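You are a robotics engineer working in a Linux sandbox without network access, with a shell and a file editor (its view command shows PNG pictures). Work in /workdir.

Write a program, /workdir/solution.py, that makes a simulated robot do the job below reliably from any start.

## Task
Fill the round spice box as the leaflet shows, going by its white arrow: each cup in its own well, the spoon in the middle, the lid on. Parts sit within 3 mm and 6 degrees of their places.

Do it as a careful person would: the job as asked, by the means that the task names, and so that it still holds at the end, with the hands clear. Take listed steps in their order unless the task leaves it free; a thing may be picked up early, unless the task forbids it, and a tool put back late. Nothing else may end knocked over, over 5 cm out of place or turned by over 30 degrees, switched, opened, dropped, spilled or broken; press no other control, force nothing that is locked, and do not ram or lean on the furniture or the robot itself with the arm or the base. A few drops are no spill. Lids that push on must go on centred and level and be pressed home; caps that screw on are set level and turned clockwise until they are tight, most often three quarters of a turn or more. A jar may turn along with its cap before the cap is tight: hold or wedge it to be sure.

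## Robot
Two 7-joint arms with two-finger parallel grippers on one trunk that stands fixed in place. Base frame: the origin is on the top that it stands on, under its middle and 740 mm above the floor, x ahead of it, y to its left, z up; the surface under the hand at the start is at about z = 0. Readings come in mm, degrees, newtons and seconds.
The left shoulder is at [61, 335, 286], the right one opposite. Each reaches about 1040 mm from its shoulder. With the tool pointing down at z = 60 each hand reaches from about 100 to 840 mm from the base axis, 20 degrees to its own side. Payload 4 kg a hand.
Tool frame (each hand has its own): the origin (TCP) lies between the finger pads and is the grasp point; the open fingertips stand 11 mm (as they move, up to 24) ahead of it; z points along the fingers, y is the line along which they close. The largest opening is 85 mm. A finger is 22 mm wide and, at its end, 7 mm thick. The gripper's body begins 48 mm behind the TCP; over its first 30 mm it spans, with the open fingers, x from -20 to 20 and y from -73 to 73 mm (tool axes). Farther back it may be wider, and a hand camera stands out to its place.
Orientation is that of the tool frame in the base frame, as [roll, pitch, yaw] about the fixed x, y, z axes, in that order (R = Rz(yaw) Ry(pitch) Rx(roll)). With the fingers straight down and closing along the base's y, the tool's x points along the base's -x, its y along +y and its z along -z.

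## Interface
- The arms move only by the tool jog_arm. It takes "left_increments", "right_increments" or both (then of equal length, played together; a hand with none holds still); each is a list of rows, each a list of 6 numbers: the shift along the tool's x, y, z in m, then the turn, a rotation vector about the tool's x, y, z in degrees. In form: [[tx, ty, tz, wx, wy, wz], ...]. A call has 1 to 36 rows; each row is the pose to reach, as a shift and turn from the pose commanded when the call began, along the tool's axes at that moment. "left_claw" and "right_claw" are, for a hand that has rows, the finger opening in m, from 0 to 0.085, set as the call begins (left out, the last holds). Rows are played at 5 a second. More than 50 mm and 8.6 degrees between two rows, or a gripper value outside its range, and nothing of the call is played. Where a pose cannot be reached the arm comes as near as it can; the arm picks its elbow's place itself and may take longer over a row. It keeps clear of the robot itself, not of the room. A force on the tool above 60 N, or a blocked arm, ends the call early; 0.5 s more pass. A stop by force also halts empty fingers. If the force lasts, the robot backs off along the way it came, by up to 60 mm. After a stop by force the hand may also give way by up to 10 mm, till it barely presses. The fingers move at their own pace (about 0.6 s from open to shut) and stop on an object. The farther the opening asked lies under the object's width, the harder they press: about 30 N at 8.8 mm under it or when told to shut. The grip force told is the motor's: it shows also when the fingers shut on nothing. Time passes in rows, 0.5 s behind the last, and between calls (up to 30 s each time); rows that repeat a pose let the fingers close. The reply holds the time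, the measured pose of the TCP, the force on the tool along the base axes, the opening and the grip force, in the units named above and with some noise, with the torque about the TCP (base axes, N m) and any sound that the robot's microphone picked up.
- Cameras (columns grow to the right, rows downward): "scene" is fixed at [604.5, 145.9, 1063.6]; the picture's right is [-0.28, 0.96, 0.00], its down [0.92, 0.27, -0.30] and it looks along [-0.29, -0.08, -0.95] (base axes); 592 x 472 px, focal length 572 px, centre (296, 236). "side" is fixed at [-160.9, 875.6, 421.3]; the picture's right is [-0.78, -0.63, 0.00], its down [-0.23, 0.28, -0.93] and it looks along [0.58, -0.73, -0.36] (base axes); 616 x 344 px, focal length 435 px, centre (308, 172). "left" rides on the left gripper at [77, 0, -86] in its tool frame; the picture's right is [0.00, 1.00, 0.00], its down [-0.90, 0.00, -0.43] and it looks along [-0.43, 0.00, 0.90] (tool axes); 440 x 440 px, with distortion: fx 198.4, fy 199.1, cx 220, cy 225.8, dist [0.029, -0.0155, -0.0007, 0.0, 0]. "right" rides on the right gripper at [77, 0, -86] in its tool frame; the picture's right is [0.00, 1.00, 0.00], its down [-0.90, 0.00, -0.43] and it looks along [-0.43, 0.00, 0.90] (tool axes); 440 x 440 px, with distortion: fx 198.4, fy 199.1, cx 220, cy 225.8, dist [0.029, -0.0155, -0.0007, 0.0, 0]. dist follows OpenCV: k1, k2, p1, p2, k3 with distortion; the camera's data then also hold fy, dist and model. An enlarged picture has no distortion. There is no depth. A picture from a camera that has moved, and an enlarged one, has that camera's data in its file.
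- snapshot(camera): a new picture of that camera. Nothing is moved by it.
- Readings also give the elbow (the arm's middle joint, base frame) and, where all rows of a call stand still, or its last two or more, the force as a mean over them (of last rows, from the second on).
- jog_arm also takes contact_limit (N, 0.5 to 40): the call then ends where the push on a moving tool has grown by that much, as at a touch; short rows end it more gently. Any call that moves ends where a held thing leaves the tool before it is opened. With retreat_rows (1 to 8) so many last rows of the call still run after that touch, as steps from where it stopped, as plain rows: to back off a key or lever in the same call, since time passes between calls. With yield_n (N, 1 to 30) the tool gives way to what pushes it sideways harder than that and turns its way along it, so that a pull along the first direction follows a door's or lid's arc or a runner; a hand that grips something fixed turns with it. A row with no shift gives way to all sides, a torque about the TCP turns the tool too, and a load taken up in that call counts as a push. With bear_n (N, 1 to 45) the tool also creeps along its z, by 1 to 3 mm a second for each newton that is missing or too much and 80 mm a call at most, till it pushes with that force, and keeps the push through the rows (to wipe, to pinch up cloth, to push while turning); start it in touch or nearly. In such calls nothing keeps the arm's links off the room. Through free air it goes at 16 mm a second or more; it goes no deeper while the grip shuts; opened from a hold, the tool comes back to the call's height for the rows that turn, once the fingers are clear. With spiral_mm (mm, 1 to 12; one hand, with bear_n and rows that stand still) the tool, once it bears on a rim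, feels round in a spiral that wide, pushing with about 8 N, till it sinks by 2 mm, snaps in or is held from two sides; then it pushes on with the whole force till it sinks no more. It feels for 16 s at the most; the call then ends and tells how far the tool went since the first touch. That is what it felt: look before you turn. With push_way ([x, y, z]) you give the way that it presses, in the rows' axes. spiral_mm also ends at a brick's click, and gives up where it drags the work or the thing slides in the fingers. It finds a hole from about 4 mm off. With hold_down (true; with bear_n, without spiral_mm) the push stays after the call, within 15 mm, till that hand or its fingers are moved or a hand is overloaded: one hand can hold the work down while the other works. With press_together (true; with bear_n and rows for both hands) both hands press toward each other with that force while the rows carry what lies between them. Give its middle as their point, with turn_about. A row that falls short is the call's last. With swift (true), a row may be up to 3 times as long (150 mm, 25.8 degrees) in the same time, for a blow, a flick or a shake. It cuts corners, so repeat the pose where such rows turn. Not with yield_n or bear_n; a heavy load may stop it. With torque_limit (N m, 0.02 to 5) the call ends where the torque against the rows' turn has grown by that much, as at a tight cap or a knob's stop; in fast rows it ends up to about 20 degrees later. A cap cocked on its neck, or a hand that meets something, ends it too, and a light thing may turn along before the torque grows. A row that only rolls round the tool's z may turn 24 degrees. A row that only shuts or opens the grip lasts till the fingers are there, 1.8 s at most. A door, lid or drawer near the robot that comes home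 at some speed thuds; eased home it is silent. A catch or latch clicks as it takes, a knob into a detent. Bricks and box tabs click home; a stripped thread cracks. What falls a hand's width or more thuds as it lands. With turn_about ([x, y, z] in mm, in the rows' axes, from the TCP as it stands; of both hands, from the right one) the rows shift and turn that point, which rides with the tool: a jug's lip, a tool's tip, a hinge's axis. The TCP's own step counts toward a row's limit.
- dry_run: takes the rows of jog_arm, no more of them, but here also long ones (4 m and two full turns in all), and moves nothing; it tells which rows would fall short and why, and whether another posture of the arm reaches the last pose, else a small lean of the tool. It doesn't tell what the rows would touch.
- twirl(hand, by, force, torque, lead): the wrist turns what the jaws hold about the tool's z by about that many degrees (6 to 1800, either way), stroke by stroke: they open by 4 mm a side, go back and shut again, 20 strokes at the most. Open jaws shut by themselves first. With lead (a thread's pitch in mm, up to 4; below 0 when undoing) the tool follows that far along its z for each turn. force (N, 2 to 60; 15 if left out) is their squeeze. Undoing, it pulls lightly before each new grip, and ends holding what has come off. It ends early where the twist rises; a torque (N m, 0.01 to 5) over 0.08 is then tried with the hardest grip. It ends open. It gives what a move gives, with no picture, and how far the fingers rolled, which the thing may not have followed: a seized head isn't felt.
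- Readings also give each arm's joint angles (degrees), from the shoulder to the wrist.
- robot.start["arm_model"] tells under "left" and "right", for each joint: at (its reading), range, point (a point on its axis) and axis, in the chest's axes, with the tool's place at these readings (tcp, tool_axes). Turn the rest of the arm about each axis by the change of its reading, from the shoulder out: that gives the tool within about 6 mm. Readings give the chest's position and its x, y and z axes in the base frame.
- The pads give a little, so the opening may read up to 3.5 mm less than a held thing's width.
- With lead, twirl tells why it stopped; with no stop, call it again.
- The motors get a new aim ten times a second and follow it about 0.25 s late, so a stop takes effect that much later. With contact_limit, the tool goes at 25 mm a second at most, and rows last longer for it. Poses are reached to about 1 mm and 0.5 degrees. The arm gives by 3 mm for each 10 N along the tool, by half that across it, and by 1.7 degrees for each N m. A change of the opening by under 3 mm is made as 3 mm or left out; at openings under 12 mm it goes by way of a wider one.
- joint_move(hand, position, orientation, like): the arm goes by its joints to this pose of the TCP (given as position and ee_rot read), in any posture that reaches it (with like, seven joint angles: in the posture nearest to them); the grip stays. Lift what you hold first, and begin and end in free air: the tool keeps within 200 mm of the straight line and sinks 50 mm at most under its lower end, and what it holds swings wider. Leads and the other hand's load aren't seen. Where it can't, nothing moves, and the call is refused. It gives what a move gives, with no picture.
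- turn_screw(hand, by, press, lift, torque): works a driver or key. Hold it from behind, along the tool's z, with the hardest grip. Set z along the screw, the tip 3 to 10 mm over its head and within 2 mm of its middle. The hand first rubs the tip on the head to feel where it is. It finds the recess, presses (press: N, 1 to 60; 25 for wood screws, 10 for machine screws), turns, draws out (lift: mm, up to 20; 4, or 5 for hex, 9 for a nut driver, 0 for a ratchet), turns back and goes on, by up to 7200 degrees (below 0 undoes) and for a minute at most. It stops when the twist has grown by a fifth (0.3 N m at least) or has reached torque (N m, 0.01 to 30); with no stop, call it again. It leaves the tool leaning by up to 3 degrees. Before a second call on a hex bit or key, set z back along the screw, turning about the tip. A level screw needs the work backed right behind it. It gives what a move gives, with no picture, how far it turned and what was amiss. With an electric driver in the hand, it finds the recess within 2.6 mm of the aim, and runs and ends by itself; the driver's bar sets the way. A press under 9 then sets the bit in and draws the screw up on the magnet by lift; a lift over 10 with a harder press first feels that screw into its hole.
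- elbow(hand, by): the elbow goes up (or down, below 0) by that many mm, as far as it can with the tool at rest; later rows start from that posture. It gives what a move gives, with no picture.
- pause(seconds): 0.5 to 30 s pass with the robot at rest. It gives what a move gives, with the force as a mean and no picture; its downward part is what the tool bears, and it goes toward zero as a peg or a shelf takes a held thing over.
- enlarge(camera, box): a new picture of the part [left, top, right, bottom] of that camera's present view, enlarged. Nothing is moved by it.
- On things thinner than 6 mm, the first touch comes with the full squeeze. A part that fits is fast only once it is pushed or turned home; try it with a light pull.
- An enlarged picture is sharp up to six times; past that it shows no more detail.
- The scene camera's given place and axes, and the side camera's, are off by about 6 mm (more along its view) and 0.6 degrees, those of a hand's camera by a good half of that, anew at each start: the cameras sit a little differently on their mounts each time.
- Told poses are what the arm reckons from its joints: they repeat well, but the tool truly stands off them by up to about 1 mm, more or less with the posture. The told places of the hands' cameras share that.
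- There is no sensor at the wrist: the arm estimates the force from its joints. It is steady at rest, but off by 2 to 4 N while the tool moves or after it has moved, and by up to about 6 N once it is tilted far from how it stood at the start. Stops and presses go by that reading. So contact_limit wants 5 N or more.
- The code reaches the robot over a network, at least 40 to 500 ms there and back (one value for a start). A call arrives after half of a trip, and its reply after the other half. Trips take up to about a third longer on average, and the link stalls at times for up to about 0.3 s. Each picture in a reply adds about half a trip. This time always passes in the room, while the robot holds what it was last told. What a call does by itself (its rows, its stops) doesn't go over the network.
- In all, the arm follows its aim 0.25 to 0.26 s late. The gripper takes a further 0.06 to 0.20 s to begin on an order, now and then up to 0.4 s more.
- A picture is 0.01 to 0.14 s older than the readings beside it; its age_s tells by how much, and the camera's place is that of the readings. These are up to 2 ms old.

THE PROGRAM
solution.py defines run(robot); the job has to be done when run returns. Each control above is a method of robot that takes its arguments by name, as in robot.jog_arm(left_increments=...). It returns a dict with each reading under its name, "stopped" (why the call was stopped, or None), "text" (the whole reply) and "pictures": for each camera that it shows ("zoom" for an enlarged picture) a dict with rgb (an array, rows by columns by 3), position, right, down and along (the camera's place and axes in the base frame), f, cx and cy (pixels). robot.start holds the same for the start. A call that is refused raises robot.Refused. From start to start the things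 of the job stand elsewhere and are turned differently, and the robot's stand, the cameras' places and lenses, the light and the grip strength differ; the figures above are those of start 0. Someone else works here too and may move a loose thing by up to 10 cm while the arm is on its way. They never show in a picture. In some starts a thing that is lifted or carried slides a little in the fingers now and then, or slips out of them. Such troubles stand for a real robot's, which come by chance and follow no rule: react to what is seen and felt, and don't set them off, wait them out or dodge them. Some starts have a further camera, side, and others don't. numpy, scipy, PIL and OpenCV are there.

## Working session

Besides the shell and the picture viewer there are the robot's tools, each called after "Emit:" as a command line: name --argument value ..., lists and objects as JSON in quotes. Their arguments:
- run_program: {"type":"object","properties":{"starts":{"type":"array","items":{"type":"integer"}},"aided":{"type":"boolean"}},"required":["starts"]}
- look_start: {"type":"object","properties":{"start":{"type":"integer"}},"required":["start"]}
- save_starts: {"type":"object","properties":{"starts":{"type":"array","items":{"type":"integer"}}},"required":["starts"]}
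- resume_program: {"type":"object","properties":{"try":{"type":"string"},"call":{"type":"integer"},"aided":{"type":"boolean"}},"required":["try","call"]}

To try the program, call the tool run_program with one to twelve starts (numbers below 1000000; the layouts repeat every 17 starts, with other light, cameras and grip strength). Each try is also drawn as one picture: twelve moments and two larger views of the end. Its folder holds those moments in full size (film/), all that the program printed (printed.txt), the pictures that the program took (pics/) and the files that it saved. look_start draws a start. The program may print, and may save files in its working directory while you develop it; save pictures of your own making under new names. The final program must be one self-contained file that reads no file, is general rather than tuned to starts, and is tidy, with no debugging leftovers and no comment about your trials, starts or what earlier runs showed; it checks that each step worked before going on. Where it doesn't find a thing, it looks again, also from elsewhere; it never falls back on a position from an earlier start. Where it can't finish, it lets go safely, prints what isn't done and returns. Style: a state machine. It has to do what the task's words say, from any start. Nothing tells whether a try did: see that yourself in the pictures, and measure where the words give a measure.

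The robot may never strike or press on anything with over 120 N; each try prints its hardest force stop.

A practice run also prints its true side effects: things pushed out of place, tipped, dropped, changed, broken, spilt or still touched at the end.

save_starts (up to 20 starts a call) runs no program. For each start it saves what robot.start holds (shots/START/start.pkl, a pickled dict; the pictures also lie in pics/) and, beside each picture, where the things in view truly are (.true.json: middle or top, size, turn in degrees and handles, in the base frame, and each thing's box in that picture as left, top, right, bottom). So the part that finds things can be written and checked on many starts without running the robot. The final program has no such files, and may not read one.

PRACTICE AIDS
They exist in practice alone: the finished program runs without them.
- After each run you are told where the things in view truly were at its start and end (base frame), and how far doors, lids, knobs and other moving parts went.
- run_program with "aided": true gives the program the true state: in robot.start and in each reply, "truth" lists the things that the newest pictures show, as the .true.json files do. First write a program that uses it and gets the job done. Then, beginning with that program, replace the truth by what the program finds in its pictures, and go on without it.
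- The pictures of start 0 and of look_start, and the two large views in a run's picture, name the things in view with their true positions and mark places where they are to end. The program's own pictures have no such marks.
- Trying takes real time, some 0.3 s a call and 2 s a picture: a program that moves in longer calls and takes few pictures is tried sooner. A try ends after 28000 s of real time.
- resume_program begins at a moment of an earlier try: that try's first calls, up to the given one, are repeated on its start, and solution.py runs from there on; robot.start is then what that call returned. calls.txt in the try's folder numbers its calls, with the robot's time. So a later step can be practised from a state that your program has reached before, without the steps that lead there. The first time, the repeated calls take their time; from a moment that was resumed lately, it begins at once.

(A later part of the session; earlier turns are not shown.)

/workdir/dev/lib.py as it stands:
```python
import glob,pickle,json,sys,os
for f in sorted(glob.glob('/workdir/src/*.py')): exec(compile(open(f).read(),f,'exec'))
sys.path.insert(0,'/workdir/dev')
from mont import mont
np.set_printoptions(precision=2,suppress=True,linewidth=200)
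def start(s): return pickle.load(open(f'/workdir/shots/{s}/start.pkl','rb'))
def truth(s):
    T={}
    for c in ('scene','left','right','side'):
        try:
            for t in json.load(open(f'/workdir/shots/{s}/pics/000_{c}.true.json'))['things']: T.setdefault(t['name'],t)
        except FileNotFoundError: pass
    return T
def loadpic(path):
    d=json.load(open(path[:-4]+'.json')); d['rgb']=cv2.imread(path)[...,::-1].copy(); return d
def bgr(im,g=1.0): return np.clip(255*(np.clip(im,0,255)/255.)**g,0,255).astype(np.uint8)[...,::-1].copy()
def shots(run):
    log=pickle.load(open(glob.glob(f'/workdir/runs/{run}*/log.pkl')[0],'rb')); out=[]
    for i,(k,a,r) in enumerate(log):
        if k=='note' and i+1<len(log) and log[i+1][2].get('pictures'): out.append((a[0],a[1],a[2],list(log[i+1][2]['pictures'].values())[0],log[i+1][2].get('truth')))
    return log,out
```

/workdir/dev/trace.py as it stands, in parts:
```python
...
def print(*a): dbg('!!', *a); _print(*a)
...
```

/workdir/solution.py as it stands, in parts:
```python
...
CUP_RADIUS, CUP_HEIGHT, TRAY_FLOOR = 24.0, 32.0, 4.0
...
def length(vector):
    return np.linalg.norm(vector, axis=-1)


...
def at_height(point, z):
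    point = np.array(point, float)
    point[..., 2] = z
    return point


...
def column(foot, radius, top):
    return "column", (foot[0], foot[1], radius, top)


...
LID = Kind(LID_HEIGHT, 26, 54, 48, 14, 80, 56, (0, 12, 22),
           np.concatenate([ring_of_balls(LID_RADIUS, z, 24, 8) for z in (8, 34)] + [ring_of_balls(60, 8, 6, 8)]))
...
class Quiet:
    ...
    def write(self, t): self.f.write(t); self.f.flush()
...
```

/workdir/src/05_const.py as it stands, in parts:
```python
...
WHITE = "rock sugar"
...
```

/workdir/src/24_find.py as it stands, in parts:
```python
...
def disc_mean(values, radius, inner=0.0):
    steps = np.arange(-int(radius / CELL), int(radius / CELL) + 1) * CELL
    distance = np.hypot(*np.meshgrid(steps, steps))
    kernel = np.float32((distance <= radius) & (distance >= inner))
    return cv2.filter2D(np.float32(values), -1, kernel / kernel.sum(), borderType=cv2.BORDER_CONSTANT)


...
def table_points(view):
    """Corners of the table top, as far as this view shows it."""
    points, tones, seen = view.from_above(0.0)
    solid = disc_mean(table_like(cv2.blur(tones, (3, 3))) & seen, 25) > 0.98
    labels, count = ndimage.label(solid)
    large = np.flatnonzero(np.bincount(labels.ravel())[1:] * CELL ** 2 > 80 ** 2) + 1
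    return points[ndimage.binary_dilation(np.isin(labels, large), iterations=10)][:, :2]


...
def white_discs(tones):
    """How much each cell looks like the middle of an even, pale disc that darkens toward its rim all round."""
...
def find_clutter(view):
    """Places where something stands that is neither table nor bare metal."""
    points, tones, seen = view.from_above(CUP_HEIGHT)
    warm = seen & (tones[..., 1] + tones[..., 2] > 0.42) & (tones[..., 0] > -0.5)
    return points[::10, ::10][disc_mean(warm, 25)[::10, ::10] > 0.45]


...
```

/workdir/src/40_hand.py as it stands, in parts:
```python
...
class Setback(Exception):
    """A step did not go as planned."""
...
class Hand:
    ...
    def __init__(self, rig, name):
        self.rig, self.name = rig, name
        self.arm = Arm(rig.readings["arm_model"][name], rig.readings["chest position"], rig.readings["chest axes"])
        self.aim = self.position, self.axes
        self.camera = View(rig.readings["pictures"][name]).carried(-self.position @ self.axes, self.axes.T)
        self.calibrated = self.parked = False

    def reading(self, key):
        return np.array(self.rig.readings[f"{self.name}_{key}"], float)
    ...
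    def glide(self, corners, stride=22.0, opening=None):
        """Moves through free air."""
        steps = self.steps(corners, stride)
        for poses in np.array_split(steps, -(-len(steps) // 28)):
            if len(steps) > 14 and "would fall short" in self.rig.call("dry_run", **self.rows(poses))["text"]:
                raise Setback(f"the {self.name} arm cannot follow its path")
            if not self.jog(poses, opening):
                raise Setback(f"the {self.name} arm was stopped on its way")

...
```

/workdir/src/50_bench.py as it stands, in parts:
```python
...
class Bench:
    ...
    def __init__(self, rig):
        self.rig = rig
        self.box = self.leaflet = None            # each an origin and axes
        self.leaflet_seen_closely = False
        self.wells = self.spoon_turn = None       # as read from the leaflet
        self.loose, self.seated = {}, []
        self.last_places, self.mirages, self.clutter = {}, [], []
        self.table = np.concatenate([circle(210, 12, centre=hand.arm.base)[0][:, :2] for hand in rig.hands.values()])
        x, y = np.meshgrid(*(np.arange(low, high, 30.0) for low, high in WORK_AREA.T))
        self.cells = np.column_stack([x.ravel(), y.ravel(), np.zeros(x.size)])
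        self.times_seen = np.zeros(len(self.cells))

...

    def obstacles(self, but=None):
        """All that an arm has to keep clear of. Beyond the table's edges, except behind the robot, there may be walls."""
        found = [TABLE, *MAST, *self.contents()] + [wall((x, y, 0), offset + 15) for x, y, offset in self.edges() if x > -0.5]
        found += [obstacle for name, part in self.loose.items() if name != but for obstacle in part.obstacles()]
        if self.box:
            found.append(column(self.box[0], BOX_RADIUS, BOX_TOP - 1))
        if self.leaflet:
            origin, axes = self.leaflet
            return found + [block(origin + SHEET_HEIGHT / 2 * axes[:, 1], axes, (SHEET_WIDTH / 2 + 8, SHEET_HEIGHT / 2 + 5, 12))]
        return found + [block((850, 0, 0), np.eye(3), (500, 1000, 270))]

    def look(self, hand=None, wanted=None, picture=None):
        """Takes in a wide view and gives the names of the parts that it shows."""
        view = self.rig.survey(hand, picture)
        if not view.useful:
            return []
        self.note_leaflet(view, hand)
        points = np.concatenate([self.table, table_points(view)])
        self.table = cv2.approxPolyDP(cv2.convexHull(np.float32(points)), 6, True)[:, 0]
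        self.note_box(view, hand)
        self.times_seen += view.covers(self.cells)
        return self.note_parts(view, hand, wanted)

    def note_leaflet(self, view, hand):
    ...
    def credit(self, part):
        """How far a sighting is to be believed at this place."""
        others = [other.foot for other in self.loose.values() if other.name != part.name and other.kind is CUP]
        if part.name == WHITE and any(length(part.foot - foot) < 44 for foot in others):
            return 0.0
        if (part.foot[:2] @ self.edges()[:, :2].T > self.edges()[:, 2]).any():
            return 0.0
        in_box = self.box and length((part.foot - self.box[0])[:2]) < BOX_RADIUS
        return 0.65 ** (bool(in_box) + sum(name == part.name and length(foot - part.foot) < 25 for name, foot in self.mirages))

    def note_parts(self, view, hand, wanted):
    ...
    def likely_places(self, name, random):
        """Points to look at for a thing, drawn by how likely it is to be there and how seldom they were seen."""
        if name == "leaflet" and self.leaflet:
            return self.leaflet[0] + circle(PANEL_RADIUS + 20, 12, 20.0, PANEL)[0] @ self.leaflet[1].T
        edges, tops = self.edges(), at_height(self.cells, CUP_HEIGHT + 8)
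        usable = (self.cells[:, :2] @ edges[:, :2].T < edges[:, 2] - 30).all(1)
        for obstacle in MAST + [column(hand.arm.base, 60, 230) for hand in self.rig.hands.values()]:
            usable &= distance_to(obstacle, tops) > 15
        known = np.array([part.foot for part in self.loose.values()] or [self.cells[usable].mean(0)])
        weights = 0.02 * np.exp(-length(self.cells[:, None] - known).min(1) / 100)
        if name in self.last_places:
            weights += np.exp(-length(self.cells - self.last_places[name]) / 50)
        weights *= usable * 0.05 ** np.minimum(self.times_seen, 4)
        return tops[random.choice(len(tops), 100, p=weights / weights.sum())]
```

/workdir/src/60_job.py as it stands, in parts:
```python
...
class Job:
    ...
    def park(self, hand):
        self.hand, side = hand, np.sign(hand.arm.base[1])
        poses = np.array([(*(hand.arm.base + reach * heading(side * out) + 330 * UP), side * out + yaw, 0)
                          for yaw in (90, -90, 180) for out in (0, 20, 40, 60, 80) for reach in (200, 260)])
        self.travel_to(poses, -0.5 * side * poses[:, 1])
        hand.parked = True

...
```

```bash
            hand.glide(corners[1:])
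        hand.feel(shifted(hand.pose, -(self.in_hand().foot[2] + 3) * UP))
        hand.set_opening(part.kind.release)
        self.bench.lose(part.name, self.in_hand().foot)
        self.held = None

    def recover(self):
        """After a setback: goes on with what is still held, or draws back and looks what has become of it."""
        if self.held and self.hand.holds(self.held.kind):
            self.retreat(max(self.held.kind.carry_height - self.in_hand().foot[2], 2.0))
            return State.CARRY
        if self.held:
            self.bench.lose(self.held.name, self.hand.position)
            self.held = None
        if self.hand.position[2] < 160:
            self.retreat(70)
        self.bench.look(self.hand, self.wanted)
        return State.CHOOSE

    def give_up(self):
        if self.held and self.hand.holds(self.held.kind):
            self.put_back()
        if self.hand.position[2] < 160:
            self.retreat(70)
        return State.FINISH

    def finish(self):
        self.park(self.hand)
        return State.DONE


def run(robot):
    Job(robot).run()
E
python - <<'E'
def sub(p,a,b):
    s=open(p).read(); assert s.count(a)==1,(p,a,s.count(a)); open(p,'w').write(s.replace(a,b))
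p='/workdir/src/13_parts.py'
sub(p,'''    leans: tuple
''','''    entry: float         # height over its place from which it is lowered by feel
    press: float         # force that seats it
    least_share: float   # of its outline that a close view has to show
    leans: tuple
''')
sub(p,'70, 54, (0, 12, 22, 32','70, 54, 16, 8, 0.5, (0, 12, 22, 32')
sub(p,'70, 54, (0, 12, 22),','70, 54, 12, 8, 0.5, (0, 12, 22),')
sub(p,'80, 56, (0, 12, 22),','80, 56, 34, 20, 0.25, (0, 12, 22),')
sub(p,'''    backward: bool
''','''    backward: bool
    crowding: float  # of the hand on its way down
''')
p='/workdir/src/14_plan.py'
sub(p,'''    def pick(self, part, goal, lean, shunned=()):
        """The best grasp at this lean from which the part can be brought to its goal, or None."""''','''    def pick(self, part, goal, lean, posture, shunned):
        """The best grasp at this lean, for an arm now in this posture, from which the part can be brought to its goal, or None."""''')
sub(p,'''        clear = self.hand_cost(spread(hovers, grasps, 4), kind.opening) < BLOCKED
        grasps, hovers = grasps[clear], hovers[clear]
''','''        crowded = self.hand_cost(spread(hovers, grasps, 4), kind.opening) if len(grasps) else np.zeros(0)
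        clear = crowded < BLOCKED
        grasps, hovers, crowded = grasps[clear], hovers[clear], crowded[clear]
''')
sub(p,'''        grasps, hovers = grasps[index], hovers[index]
''','''        grasps, hovers, crowded = grasps[index], hovers[index], crowded[index]
''')
sub(p,'''+ 0.1 * np.abs(joints[:, 2])
''','''+ 0.1 * np.abs(joints[:, 2]) + 0.03 * np.abs(joints - posture).sum(-1)
''')
sub(p,'''        lifting = np.array([cost + self.arm_cost(path[:, 2:]''','''        resting = gaps(self.obstacles, placed(kind.balls, part.foot, turn_z(part.yaw)))
        rising = Planner(self.arm, [obstacle for obstacle, gap in zip(self.obstacles, resting) if gap > 0])
        lifting = np.array([cost + rising.arm_cost(path[:, 2:]''')
sub(p,'bool(way[k]), cost)','bool(way[k]), crowded[k], cost)')
E
cat > dev/trace.py <<'E'


# ---- development wrapper
import pickle, sys, time, traceback
np.set_printoptions(precision=1, suppress=True, linewidth=200)
LOG = []
OUT = open('out.txt', 'w')
_print = print
def dbg(*a): _print(*a, file=OUT, flush=True)
def print(*a): dbg('!!', *a); _print(*a)
class Recorder:
    def __init__(self, robot):
        self._r = robot; self.start = robot.start; self.Refused = robot.Refused
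        LOG.append(('start', {}, robot.start))
    def __getattr__(self, name):
        def f(**k):
            r = getattr(self._r, name)(**k)
            LOG.append((name, k, r))
            if name in ('jog_arm', 'joint_move') and r['stopped'] and 'as much as was asked' not in r['stopped']: dbg('   #', len(LOG)-1, name, 'stopped:', r['stopped'])
            return r
        return f
def traced(state):
    f = getattr(Job, state.value, None)
    if f is None: return
    def g(self):
        t = time.process_time(); n = len(LOG)
        LOG.append(('note', (state.value, self.wanted, self.hand and self.hand.name, dict(readings=self.rig.readings, box=self.bench.box,
                    loose={k: (p.foot, p.yaw) for k, p in self.bench.loose.items()}, mounts={k: h.camera.mount for k, h in self.rig.hands.items()}, table=self.bench.table)), {}))
        try: return f(self)
        finally:
            x = ''
            if state is State.APPROACH and self.pick: x = f'{self.pick.grasp} cost {self.pick.cost:.0f}'
            if state is State.SEAT: x = f'{self.hand.position - self.seat_pose[:3]} w {self.hand.width}'
            if state is State.SURVEY: x = f'wells {self.bench.wells} missing {[n for n in self.bench.left_to_do() if n not in self.bench.loose]}'
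            if state is State.CALIBRATE: x = f'{np.round(self.hand.camera.mount, 2).tolist()} {self.bench.box[0]}'
            if state is not State.CHOOSE: dbg(f'{n} t={self.rig.readings["clock"]:.0f} cpu={time.process_time()-t:.1f} {self.wanted} {state.value} {x}')
    setattr(Job, state.value, g)
for s in State: traced(s)
_fit = fit_body
def fit_body(view, shape, origin, axes, *a, **k):
    o, ax, q = _fit(view, shape, origin, axes, *a, **k)
    who = sys._getframe(1).f_code.co_name
    if who in ('measure', 'align', 'track_box'):
        dbg(f'      {who} at {o} d={o-origin} rot={Rotation.from_matrix(ax @ axes.T).as_rotvec(degrees=True)} share={q:.2f}')
    return o, ax, q
def run(robot):
    try:
        if 'inject' in globals(): inject()
        Job(Recorder(robot)).run()
    except Exception:
        print(traceback.format_exc()[-900:])
    finally: pickle.dump(LOG, open('log.pkl', 'wb'))
E
cat > dev/tb.py <<'E'
exec(open('/workdir/dev/lib.py').read())
import time
class R:
    def __init__(s,d): s.start=d
ims=[]
for s in [int(x) for x in sys.argv[1].split(',')] if len(sys.argv)>1 else list(range(34))+[40,57,74]:
    d=start(s); T=truth(s); rig=Rig(R(d)); b=Bench(rig); t=time.time()
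    for hand in (None,*rig.hands.values()): b.look(hand,picture=d['pictures'][hand.name if hand else 'scene'])
    err={}
    for n,p in b.loose.items():
        tt=T.get({'spoon':'spice spoon','lid':'clear lid'}.get(n,n+' cup')); err[n]=length(p.foot[:2]-tt['centre'][:2]) if tt else 999
    print(s,f'{time.time()-t:.1f}s','read' if b.wells==list(SPICES) and b.spoon_turn==-90 else b.wells,b.leaflet_seen_closely,'box',b.box and round(length(b.box[0][:2]-T['spice box']['centre'][:2])),'miss',[n for n in b.left_to_do() if n not in b.loose],'bad',{k:round(v) for k,v in err.items() if v>25})
    v=rig.survey(None,d['pictures']['scene']); im=bgr(v.image)
    e=b.edges(); P=np.column_stack([b.table,0*b.table[:,0]]); cv2.polylines(im,[v.project(P).astype(np.int32)],True,(0,0,255),2)
    for p in find_clutter(v): cv2.circle(im,tuple(int(x) for x in v.project(p)),3,(255,0,0),-1)
    ims.append(im)
mont(ims[:17:2][:8],4,'pics/m.png',0.62)
E
python dev/tb.py 0,1,2,3,4,5,6,7,8,9,10,11,12,13,14,15,16
```

```text
0 6.0s read True box 4 miss [] bad {}
1 6.1s read True box 3 miss [] bad {}
2 5.7s None True box 2 miss [] bad {}
3 5.2s read True box 2 miss [] bad {}
4 5.4s read True box 5 miss [] bad {}
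5 4.8s read True box 2 miss [] bad {}
6 6.0s read True box 4 miss ['rose petal'] bad {}
7 6.1s read True box 3 miss [] bad {}
8 5.8s None True box 3 miss [] bad {}
9 6.3s read True box 5 miss [] bad {}
10 6.4s read True box 3 miss [] bad {}
11 5.6s None True box 4 miss ['rose petal'] bad {}
12 5.5s read True box 3 miss [] bad {}
13 4.9s read True box 8 miss [] bad {}
14 6.7s read True box 5 miss [] bad {}
15 5.8s None True box 4 miss [] bad {}
16 5.8s read True box 2 miss ['rose petal'] bad {}/workdir/src/24_find.py:144: RuntimeWarning: invalid value encountered in power
  score = white_discs(tones) ** 1.5
```

View /workdir/pics/m.png

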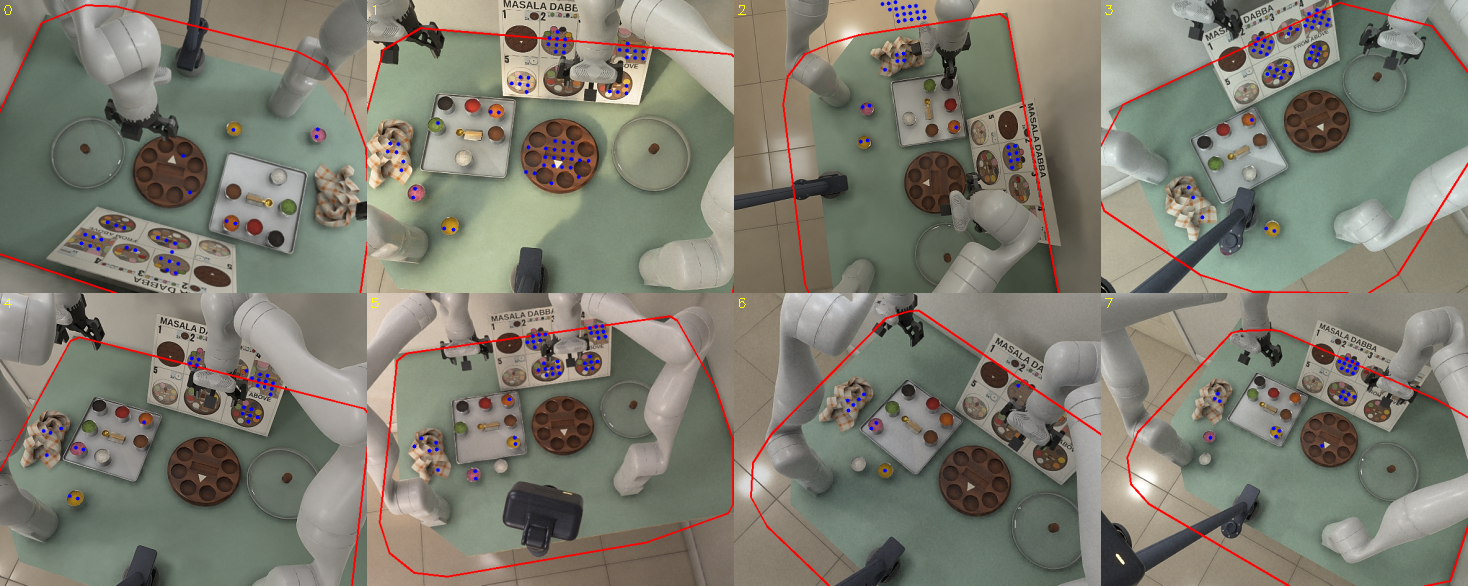

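```bash
cd /workdir; export OMP_NUM_THREADS=1; python - <<'E'
def sub(p,a,b):
    s=open(p).read(); assert s.count(a)==1,(p,a,s.count(a)); open(p,'w').write(s.replace(a,b))
p='/workdir/src/24_find.py'
sub(p,'score = white_discs(tones) ** 1.5','score = np.maximum(white_discs(tones), 0) ** 1.5')
sub(p,'''    warm = seen & (tones[..., 1] + tones[..., 2] > 0.42) & (tones[..., 0] > -0.5)
    return points[::10, ::10][disc_mean(warm, 25)[::10, ::10] > 0.45]
''','''    warm = seen & (tones[..., 1] + tones[..., 2] > 0.3)
    uneven = disc_mean(tones[..., 2] ** 2, 15) - disc_mean(tones[..., 2], 15) ** 2 > 0.04 ** 2
    return points[::12, ::12][disc_mean(warm & uneven, 25)[::12, ::12] > 0.6]
''')
p='/workdir/src/50_bench.py'
sub(p,'self.last_places, self.mirages, self.clutter = {}, [], []','self.last_places, self.mirages, self.clutter = {}, [], np.zeros((0, 3))')
sub(p,'''        if self.box:
            found.append(''','''        found += [column(point, 18, 60) for point in self.unexplained(self.clutter)]
        if self.box:
            found.append(''')
sub(p,'''    def obstacles(self, but=None):''','''    def on_table(self, points, margin=0.0):
        edges = self.edges()
        return (points[..., :2] @ edges[:, :2].T < edges[:, 2] - margin).all(-1)

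    def unexplained(self, points):
        """Those of the points that lie on the table and away from the box and the loose parts."""
        keep = self.on_table(points)
        for foot, radius in [(part.foot, 150 if part.kind is LID else 70) for part in self.loose.values()] + [(self.box[0], 160)] * bool(self.box):
            keep &= length((points - foot)[:, :2]) > radius
        return points[keep]

    def obstacles(self, but=None):'''.replace("[(self.box[0], 160)] * bool(self.box)","([(self.box[0], 160)] if self.box else [])"))
sub(p,'''        return self.note_parts(view, hand, wanted)
''','''        shown = self.note_parts(view, hand, wanted)
        if not hand:
            self.clutter = self.unexplained(find_clutter(view))
        return shown
''')
sub(p,'''        if part.name == WHITE and any(length(part.foot - foot) < 44 for foot in others):
            return 0.0
        if (part.foot[:2] @ self.edges()[:, :2].T > self.edges()[:, 2]).any():
            return 0.0
''','''        if not self.on_table(part.foot) or (part.name == WHITE and any(length(part.foot - foot) < 44 for foot in others)):
            return 0.0
''')
sub(p,'''        edges, tops = self.edges(), at_height(self.cells, CUP_HEIGHT + 8)
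        usable = (self.cells[:, :2] @ edges[:, :2].T < edges[:, 2] - 30).all(1)
''','''        tops, usable = at_height(self.cells, CUP_HEIGHT + 8), self.on_table(self.cells, 30)
''')
sub('/workdir/dev/tb.py','for p in find_clutter(v)','for p in b.clutter')
sub('/workdir/dev/tb.py','ims[:17:2][:8]','ims[:8]')
E
python dev/tb.py 0,2,4,6,8,10,19,28 >/dev/null; cat src/*.py dev/trace.py > solution.py
```

```text
(no output)
```

View /workdir/pics/m.png

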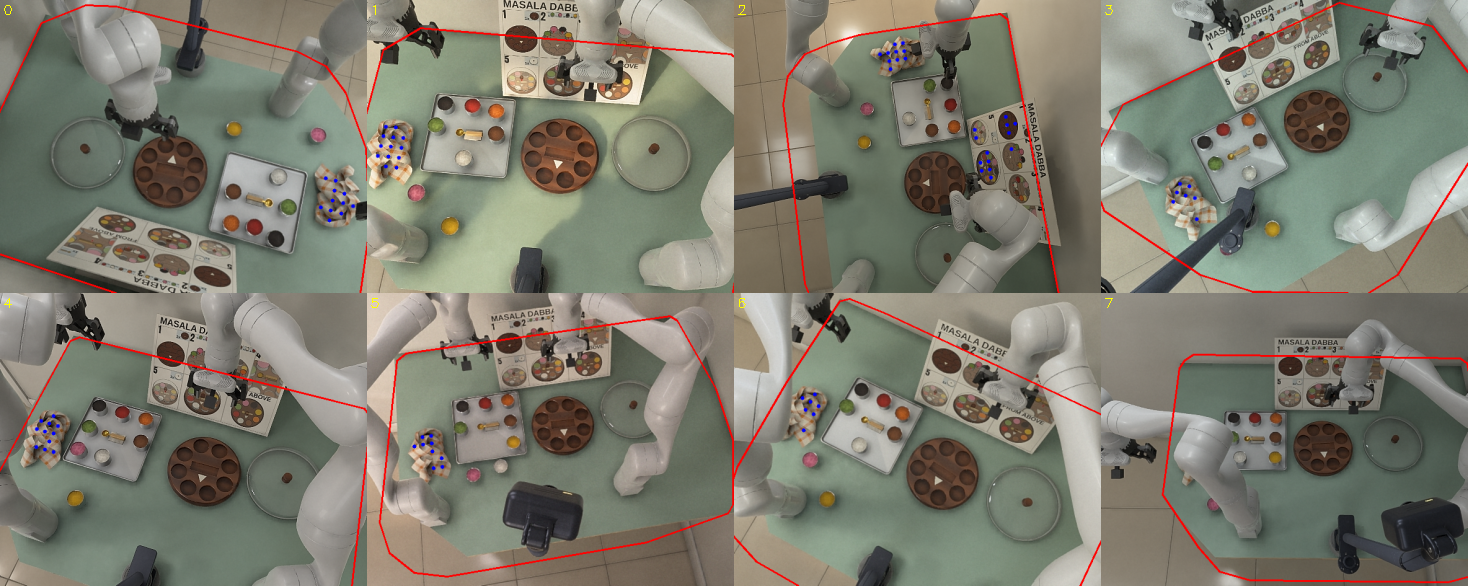

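Emit:
run_program --starts '[4]' --aided true

```text
start 4: the program ran to its end; ended at 443 s after 222 calls; force stops 0; side effects: none; picture: runs/012_start4/film.png
truly, at the start (base frame, mm): spice box middle [372.0, -49.0, 10.0], turned -95.0 degrees; turmeric cup middle [138.0, 134.0, 16.0], turned -60.0 degrees; clove cup middle [470.0, 304.0, 20.0], turned -90.0 degrees; rose petal cup middle [164.0, 254.0, 16.0], turned -98.0 degrees; cardamom cup middle [405.0, 304.0, 20.0], turned -94.0 degrees; chilli cup middle [470.0, 222.0, 20.0], turned -90.0 degrees; rock sugar cup middle [312.0, 195.0, 20.0], turned -103.0 degrees; cinnamon cup middle [388.0, 140.0, 20.0], turned -90.0 degrees; dried peel cup middle [470.0, 140.0, 20.0], turned -90.0 degrees; spice spoon middle [388.0, 222.0, 18.0], turned -90.0 degrees; clear lid middle [371.0, -311.0, 31.0], turned -95.0 degrees; spice box leaflet middle [620.0, -48.0, 133.0], turned -90.0 degrees; cup tray middle [388.0, 222.0, 7.0], turned -90.0 degrees; napkin middle [315.0, 443.0, 20.0], its own corners [[324.0, 457.0, 1.0], [218.0, 387.0, 3.0], [215.0, 483.0, 8.0], [319.0, 418.0, 54.0]], 19% lying open
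truly, at the end (base frame, mm): spice box middle [372.0, -49.0, 10.0], turned -95.0 degrees; turmeric cup middle [395.0, -123.0, 24.0], turned 43.0 degrees; clove cup middle [441.0, -85.0, 24.0], turned -96.0 degrees; rose petal cup middle [445.0, -25.0, 24.0], turned 57.0 degrees; cardamom cup middle [408.0, 20.0, 24.0], turned -136.0 degrees; chilli cup middle [348.0, 25.0, 24.0], turned -88.0 degrees; rock sugar cup middle [302.0, -13.0, 24.0], turned -148.0 degrees; cinnamon cup middle [297.0, -73.0, 24.0], turned -92.0 degrees; dried peel cup middle [336.0, -119.0, 24.0], turned -120.0 degrees; spice spoon middle [372.0, -49.0, 22.0], turned -95.0 degrees; clear lid middle [372.0, -49.0, 43.0], turned -60.0 degrees; napkin middle [315.0, 443.0, 20.0], its own corners [[324.0, 457.0, 1.0], [218.0, 387.0, 3.0], [215.0, 483.0, 8.0], [319.0, 418.0, 54.0]], 19% lying open; cup tray middle [388.0, 222.0, 7.0], turned -90.0 degrees
lid: the right arm was stopped on its way
The box is filled and its lid is on.
```

```bash
cd /workdir; head -48 runs/012_start4/out.txt | cut -c1-150; echo ...; tail -62 runs/012_start4/out.txt | cut -c1-150
```

```text
1 t=16 cpu=9.6 leaflet survey wells ['cardamom', 'rose petal', 'clove', 'turmeric', 'dried peel', 'cinnamon', 'rock sugar', 'chilli'] missing []
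7 t=53 cpu=3.7 cardamom calibrate [0.35, 2.44, -1.87, -0.05, 0.06, 0.07] [371.8 -48.9   0. ]
22 t=61 cpu=0.6 cardamom approach [401.4 300.3  37.6 220.    0. ] cost 55
      measure at [405.1 303.6   4. ] d=[-0.6 -0.8  2.1] rot=[ 0.2 -0.2  0. ] share=1.00
      measure at [405.  303.6   4.1] d=[-0.1 -0.1  0.1] rot=[-0.  0. -0.] share=1.00
25 t=61 cpu=0.7 cardamom inspect 
28 t=71 cpu=0.0 cardamom grasp 
33 t=76 cpu=0.3 cardamom carry 
      track_box at [371.9 -49.    0.2] d=[ 0.1 -0.   0.2] rot=[-0.  -0.  -0.1] share=0.99
      align at [407.5  20.6  49.7] d=[ 0.2  0.  -4.3] rot=[ 0.  -0.9  0. ] share=0.71
36 t=76 cpu=0.1 cardamom align 
39 t=82 cpu=0.0 cardamom seat [-0.2 -0.1  1.5] w 47.6
42 t=86 cpu=0.0 cardamom release 
      track_box at [372.1 -49.2   0.3] d=[ 0.1 -0.2  0.3] rot=[-0. -0. -0.] share=0.97
      measure at [408.   20.    8.6] d=[ 0.3 -0.3  0.6] rot=[-0.  -0.1  0. ] share=0.98
      measure at [408.1  20.    8.5] d=[ 0.1 -0.  -0. ] rot=[-0.  -0.1  0. ] share=0.98
45 t=86 cpu=0.2 cardamom verify 
49 t=91 cpu=0.7 rose petal approach [168.7 255.2  40.3 140.   32. ] cost 80
      measure at [164.5 253.6   0.2] d=[ 0.3 -0.3 -1. ] rot=[ 0.1  0.  -0. ] share=0.98
      measure at [164.5 253.6   0.1] d=[-0.   0.  -0.1] rot=[0. 0. 0.] share=0.98
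52 t=91 cpu=0.5 rose petal inspect 
55 t=101 cpu=0.0 rose petal grasp 
60 t=109 cpu=0.3 rose petal carry 
      track_box at [371.5 -49.4   0.1] d=[-0.6 -0.2  0.1] rot=[-0.  0.  0.] share=0.99
      align at [445.8 -25.1  52.5] d=[-0.6  0.1 -1.5] rot=[-1.4 -1.3  0. ] share=0.90
65 t=109 cpu=0.1 rose petal align 
68 t=115 cpu=0.0 rose petal seat [ 0.2 -0.5 -0. ] w 47.2
71 t=120 cpu=0.0 rose petal release 
      track_box at [371.3 -49.1  -0. ] d=[-0.2  0.3 -0. ] rot=[-0.   0.  -0.1] share=0.98
      measure at [445.4 -25.1   8. ] d=[-0.2  0.1 -0. ] rot=[-0. -0. -0.] share=1.00
      measure at [445.4 -25.1   8. ] d=[ 0.  0. -0.] rot=[-0. -0.  0.] share=1.00
74 t=120 cpu=0.2 rose petal verify 
78 t=127 cpu=0.7 clove approach [471.5 304.1  37.8 270.    0. ] cost 53
      measure at [470.1 304.    3.5] d=[ 0.3 -0.9  1.9] rot=[ 0.2 -0.   0. ] share=1.00
      measure at [470.2 303.9   3.7] d=[ 0.  -0.1  0.1] rot=[-0. -0. -0.] share=1.00
81 t=127 cpu=0.6 clove inspect 
84 t=137 cpu=0.0 clove grasp 
89 t=143 cpu=0.3 clove carry 
      track_box at [371.5 -49.2   0.1] d=[ 0.2 -0.1  0.1] rot=[ 0. -0. -0.] share=0.91
      align at [440.8 -84.6  54.5] d=[0.  0.1 0.5] rot=[-0.  -0.1  0. ] share=1.00
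92 t=143 cpu=0.2 clove align 
95 t=149 cpu=0.0 clove seat [-0.1 -0.2  0.1] w 48.0
98 t=153 cpu=0.0 clove release 
      track_box at [371.6 -49.1   0. ] d=[0.1 0.1 0. ] rot=[ 0.  -0.  -0.1] share=0.94
      measure at [441.  -85.    7.7] d=[ 0.1  0.  -0.3] rot=[-0. -0. -0.] share=1.00
      measure at [441.  -85.    7.7] d=[ 0.  0. -0.] rot=[-0. -0.  0.] share=1.00
101 t=153 cpu=0.2 clove verify 
105 t=162 cpu=0.5 turmeric approach [146.4 128.   39.2 120.   12. ] cost 84
...
201 t=275 cpu=0.0 rock sugar seat [ 0.  -0.2  0.6] w 47.6
204 t=279 cpu=0.0 rock sugar release 
      track_box at [372.1 -49.1   0.1] d=[ 0.2 -0.1  0.1] rot=[ 0.  -0.   0.1] share=0.92
      measure at [302.4 -13.7   9.2] d=[-0.2 -0.2  1.2] rot=[ 0.2 -0.1 -0. ] share=0.85
      measure at [302.4 -13.7   9.2] d=[0.  0.  0.1] rot=[ 0.1 -0.  -0. ] share=0.88
207 t=279 cpu=0.2 rock sugar verify 
211 t=286 cpu=0.6 chilli approach [470.8 222.8  38.2  10.    0. ] cost 47
      measure at [470.1 221.8   3.4] d=[ 0.8 -0.3  1.5] rot=[-0.   0.2 -0. ] share=1.00
      measure at [470.1 221.8   3.5] d=[ 0.  -0.   0.1] rot=[-0. -0.  0.] share=1.00
214 t=286 cpu=0.5 chilli inspect 
217 t=296 cpu=0.0 chilli grasp 
222 t=299 cpu=0.3 chilli carry 
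      track_box at [372.  -49.    0.1] d=[-0.1  0.1  0.1] rot=[-0.  0.  0.] share=0.97
      align at [348.4  24.9  50.8] d=[ 0.3 -0.3 -3.2] rot=[ 0.3 -0.1  0. ] share=1.00
224 t=299 cpu=0.2 chilli align 
227 t=305 cpu=0.0 chilli seat [0.1 0.3 0.1] w 47.6
230 t=310 cpu=0.0 chilli release 
      track_box at [372.1 -49.2  -0. ] d=[ 0.1 -0.2 -0. ] rot=[-0.   0.  -0.1] share=0.96
      measure at [348.   25.1   7.8] d=[-0.1 -0.1 -0.2] rot=[ 0.  0. -0.] share=1.00
      measure at [348.   25.1   7.8] d=[-0. -0. -0.] rot=[-0.  0.  0.] share=1.00
233 t=310 cpu=0.2 chilli verify 
237 t=316 cpu=0.4 spoon approach [387.6 210.3  39.8  88.8   0. ] cost 80
      measure at [388.1 221.7  10.3] d=[ 0.3  0.  -0.3] rot=[-0.3 -0.  -0.4] share=1.00
      measure at [388.1 221.7  10.1] d=[ 0.  -0.1 -0.2] rot=[-0.3 -0.   0. ] share=1.00
240 t=316 cpu=0.3 spoon inspect 
243 t=326 cpu=0.0 spoon grasp 
248 t=330 cpu=0.3 spoon carry 
      track_box at [371.9 -49.1   0.2] d=[-0.2  0.1  0.2] rot=[ 0. -0.  0.] share=0.92
      align at [372.  -49.7  53.5] d=[-0.1 -0.6 -0.5] rot=[-2.1  0.2  0.2] share=0.89
251 t=330 cpu=0.2 spoon align 
254 t=336 cpu=0.0 spoon seat [-0.  -0.4  0.2] w 12.0
257 t=340 cpu=0.0 spoon release 
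      track_box at [371.8 -49.1   0. ] d=[-0.1  0.   0. ] rot=[-0.  0.  0.] share=0.96
      measure at [371.8 -48.6  15. ] d=[-0.1  0.4  0. ] rot=[-0.1  0.   0. ] share=0.91
      measure at [371.7 -48.7  15. ] d=[-0.  -0.  -0.1] rot=[-0.1  0.   0. ] share=0.91
260 t=340 cpu=0.3 spoon verify 
266 t=382 cpu=1.9 lid calibrate [3.72, 0.97, 8.14, -0.09, -0.21, -0.16] [372.2 -48.5   0. ]
281 t=389 cpu=0.8 lid approach [ 371.7 -306.7   69.5  300.     0. ] cost 47
      measure at [ 372.8 -311.6    0.5] d=[-0.  -0.   0.2] rot=[-0.2 -0.1  0. ] share=0.85
      measure at [ 372.8 -311.6    0.5] d=[-0.  0.  0.] rot=[-0. -0.  0.] share=0.85
284 t=389 cpu=0.6 lid inspect 
   # 291 jog_arm stopped: stopped in row 5 (right hand): the held thing left the tool; the commanded pose is now the measured one
287 t=398 cpu=0.0 lid grasp 
!! lid: the right arm was stopped on its way
292 t=400 cpu=0.5 lid recover 
296 t=405 cpu=0.9 lid approach [ 372.8 -311.3   71.1  300.     0. ] cost 48
      measure at [ 372.8 -310.9    0.3] d=[ 0.  -0.   0.2] rot=[-0.2 -0.1 -0. ] share=0.85
      measure at [ 372.8 -310.9    0.3] d=[-0.  0.  0.] rot=[-0. -0. -0.] share=0.85
299 t=405 cpu=1.2 lid inspect 
302 t=416 cpu=0.0 lid grasp 
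307 t=421 cpu=0.6 lid carry 
      track_box at [372.1 -48.3   0.1] d=[-0.1  0.2  0.1] rot=[-0. -0.  0.] share=0.90
      align at [372.  -48.4  55.5] d=[-0.2  0.1 -0.5] rot=[ 0.1 -0.3  0. ] share=0.83
310 t=421 cpu=0.2 lid align 
312 t=428 cpu=0.0 lid seat [ 0.4 -0.1 -0.4] w 25.6
315 t=432 cpu=0.0 lid release 
      track_box at [372.2 -48.4  -0. ] d=[ 0.1 -0.  -0. ] rot=[-0. -0. -0.] share=0.64
      measure at [372.7 -48.6  12. ] d=[ 0.4 -0.2 -0.2] rot=[-0.1 -0.3  0. ] share=0.72
      measure at [372.7 -48.6  12. ] d=[-0.  0.  0.] rot=[-0. -0.  0.] share=0.72
318 t=432 cpu=0.4 lid verify 
322 t=443 cpu=0.1 lid finish 
!! The box is filled and its lid is on.
```

```bash
cd /workdir; ls runs/012_start4 runs/012_start4/film; ls runs/012_start4/pics | head -5; du -sh runs/012_start4; df -h /workdir | tail -1; head -c 600 runs/012_start4/printed.txt
```

```text
runs/012_start4:
calls.txt
film
film.png
log.pkl
out.txt
pics
printed.txt
solution.py

runs/012_start4/film:
00_0s.png
01_23s.png
02_51s.png
03_82s.png
04_105s.png
05_135s.png
06_160s.png
07_204s.png
08_240s.png
09_299s.png
10_354s.png
11_443s.png
000_left.json
000_left.png
000_right.json
000_right.png
000_scene.json
69M	runs/012_start4
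/dev/vda        252G  2.0G   80G   3% /
lid: the right arm was stopped on its way
The box is filled and its lid is on.
```

View /workdir/runs/012_start4/film.png

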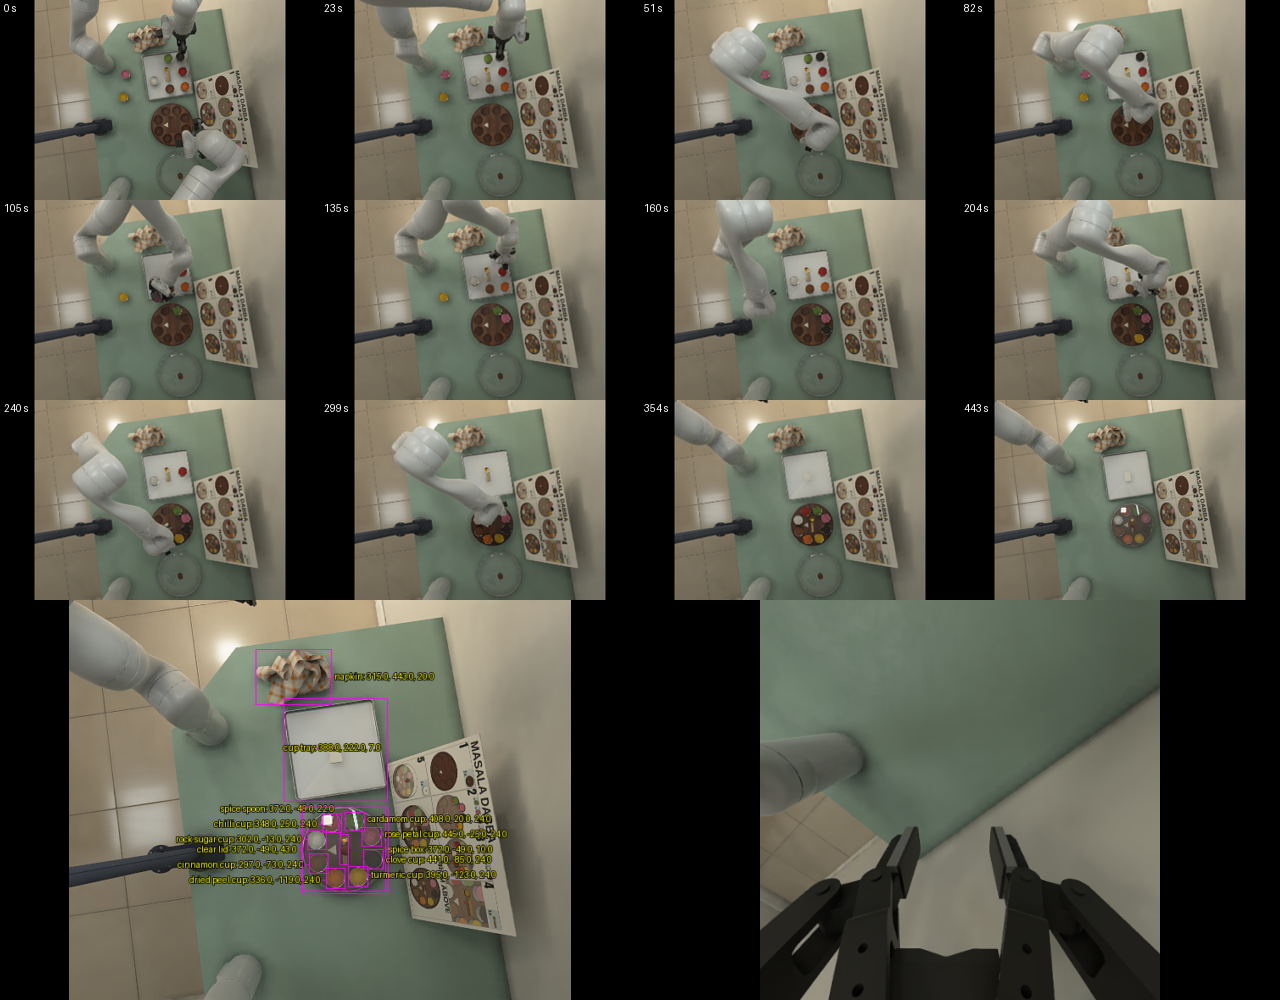

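```bash
cd /workdir; cat > dev/ed.py <<'E'
def sub(p,a,b):
    import glob
    p=glob.glob(f'/workdir/src/{p}*')[0] if p[0].isdigit() else p
    s=open(p).read(); assert s.count(a)==1,(p,a,s.count(a)); open(p,'w').write(s.replace(a,b))
E
python - <<'E'
exec(open('/workdir/dev/ed.py').read())
sub('24','''    """Corners of the table top, as far as this view shows it."""''','''    """Points of the table top, well inside its edges, as far as this view shows it."""''')
sub('24','points[ndimage.binary_dilation(np.isin(labels, large), iterations=10)][:, :2]','points[np.isin(labels, large)][:, :2]')
sub('24','labels, count = ndimage.label(solid)','labels = ndimage.label(solid)[0]')
sub('50','offset + 15)','offset)')
sub('60','-0.5 * side * poses[:, 1])','500 * ~self.bench.on_table(poses, 120) - 0.5 * side * poses[:, 1])')
sub('40','''        self.parked = False
        exact''','''        self.parked, self.trouble = False, reply["stopped"] or f"the {self.name} arm fell short"
        exact''')
sub('40','''        self.calibrated = self.parked = False
''','''        self.calibrated = self.parked = False
        self.trouble = None
''')
s=open('/workdir/src/40_hand.py').read().replace('raise Setback(f"the {self.name} arm was stopped on its way")','raise Setback(self.trouble)'); open('/workdir/src/40_hand.py','w').write(s)
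E
cat > dev/sum.py <<'E'
import sys,glob,re
for d in sorted(glob.glob(f'/workdir/runs/{sys.argv[1]}_*'),key=lambda d:int(d.split('start')[1])):
    L=open(d+'/out.txt').read().splitlines(); ev=[]
    from collections import Counter
    c=Counter(); last=''
    for l in L:
        m=re.match(r'(\d+) t=(\d+) cpu=([\d.]+) (.*?) (survey|search|calibrate|approach|inspect|grasp|carry|align|seat|release|verify|recover|give_up|finish)',l)
        if m:
            c[m[4],m[5]]+=1; last=m[1]
            if float(m[3])>14: ev.append(f'slow {m[4]} {m[5]} {m[3]}')
        if l.startswith('!!') and 'is filled' not in l: ev.append(f'[{last}]'+re.sub(r'stopped in row \d+ \(\w+ hand\): |; the commanded.*','',l[3:])[:110])
    rep=[f'{a} {b}x{n}' for (a,b),n in c.items() if (n>1 and b in('approach','align','calibrate')) or b=='search']
    print(d.split('/')[-1],'OK' if L and 'is filled' in L[-1] else 'FAIL','|',', '.join(rep),'|',' ; '.join(ev))
E
cat src/*.py dev/trace.py > solution.py
```

```text
(no output)
```

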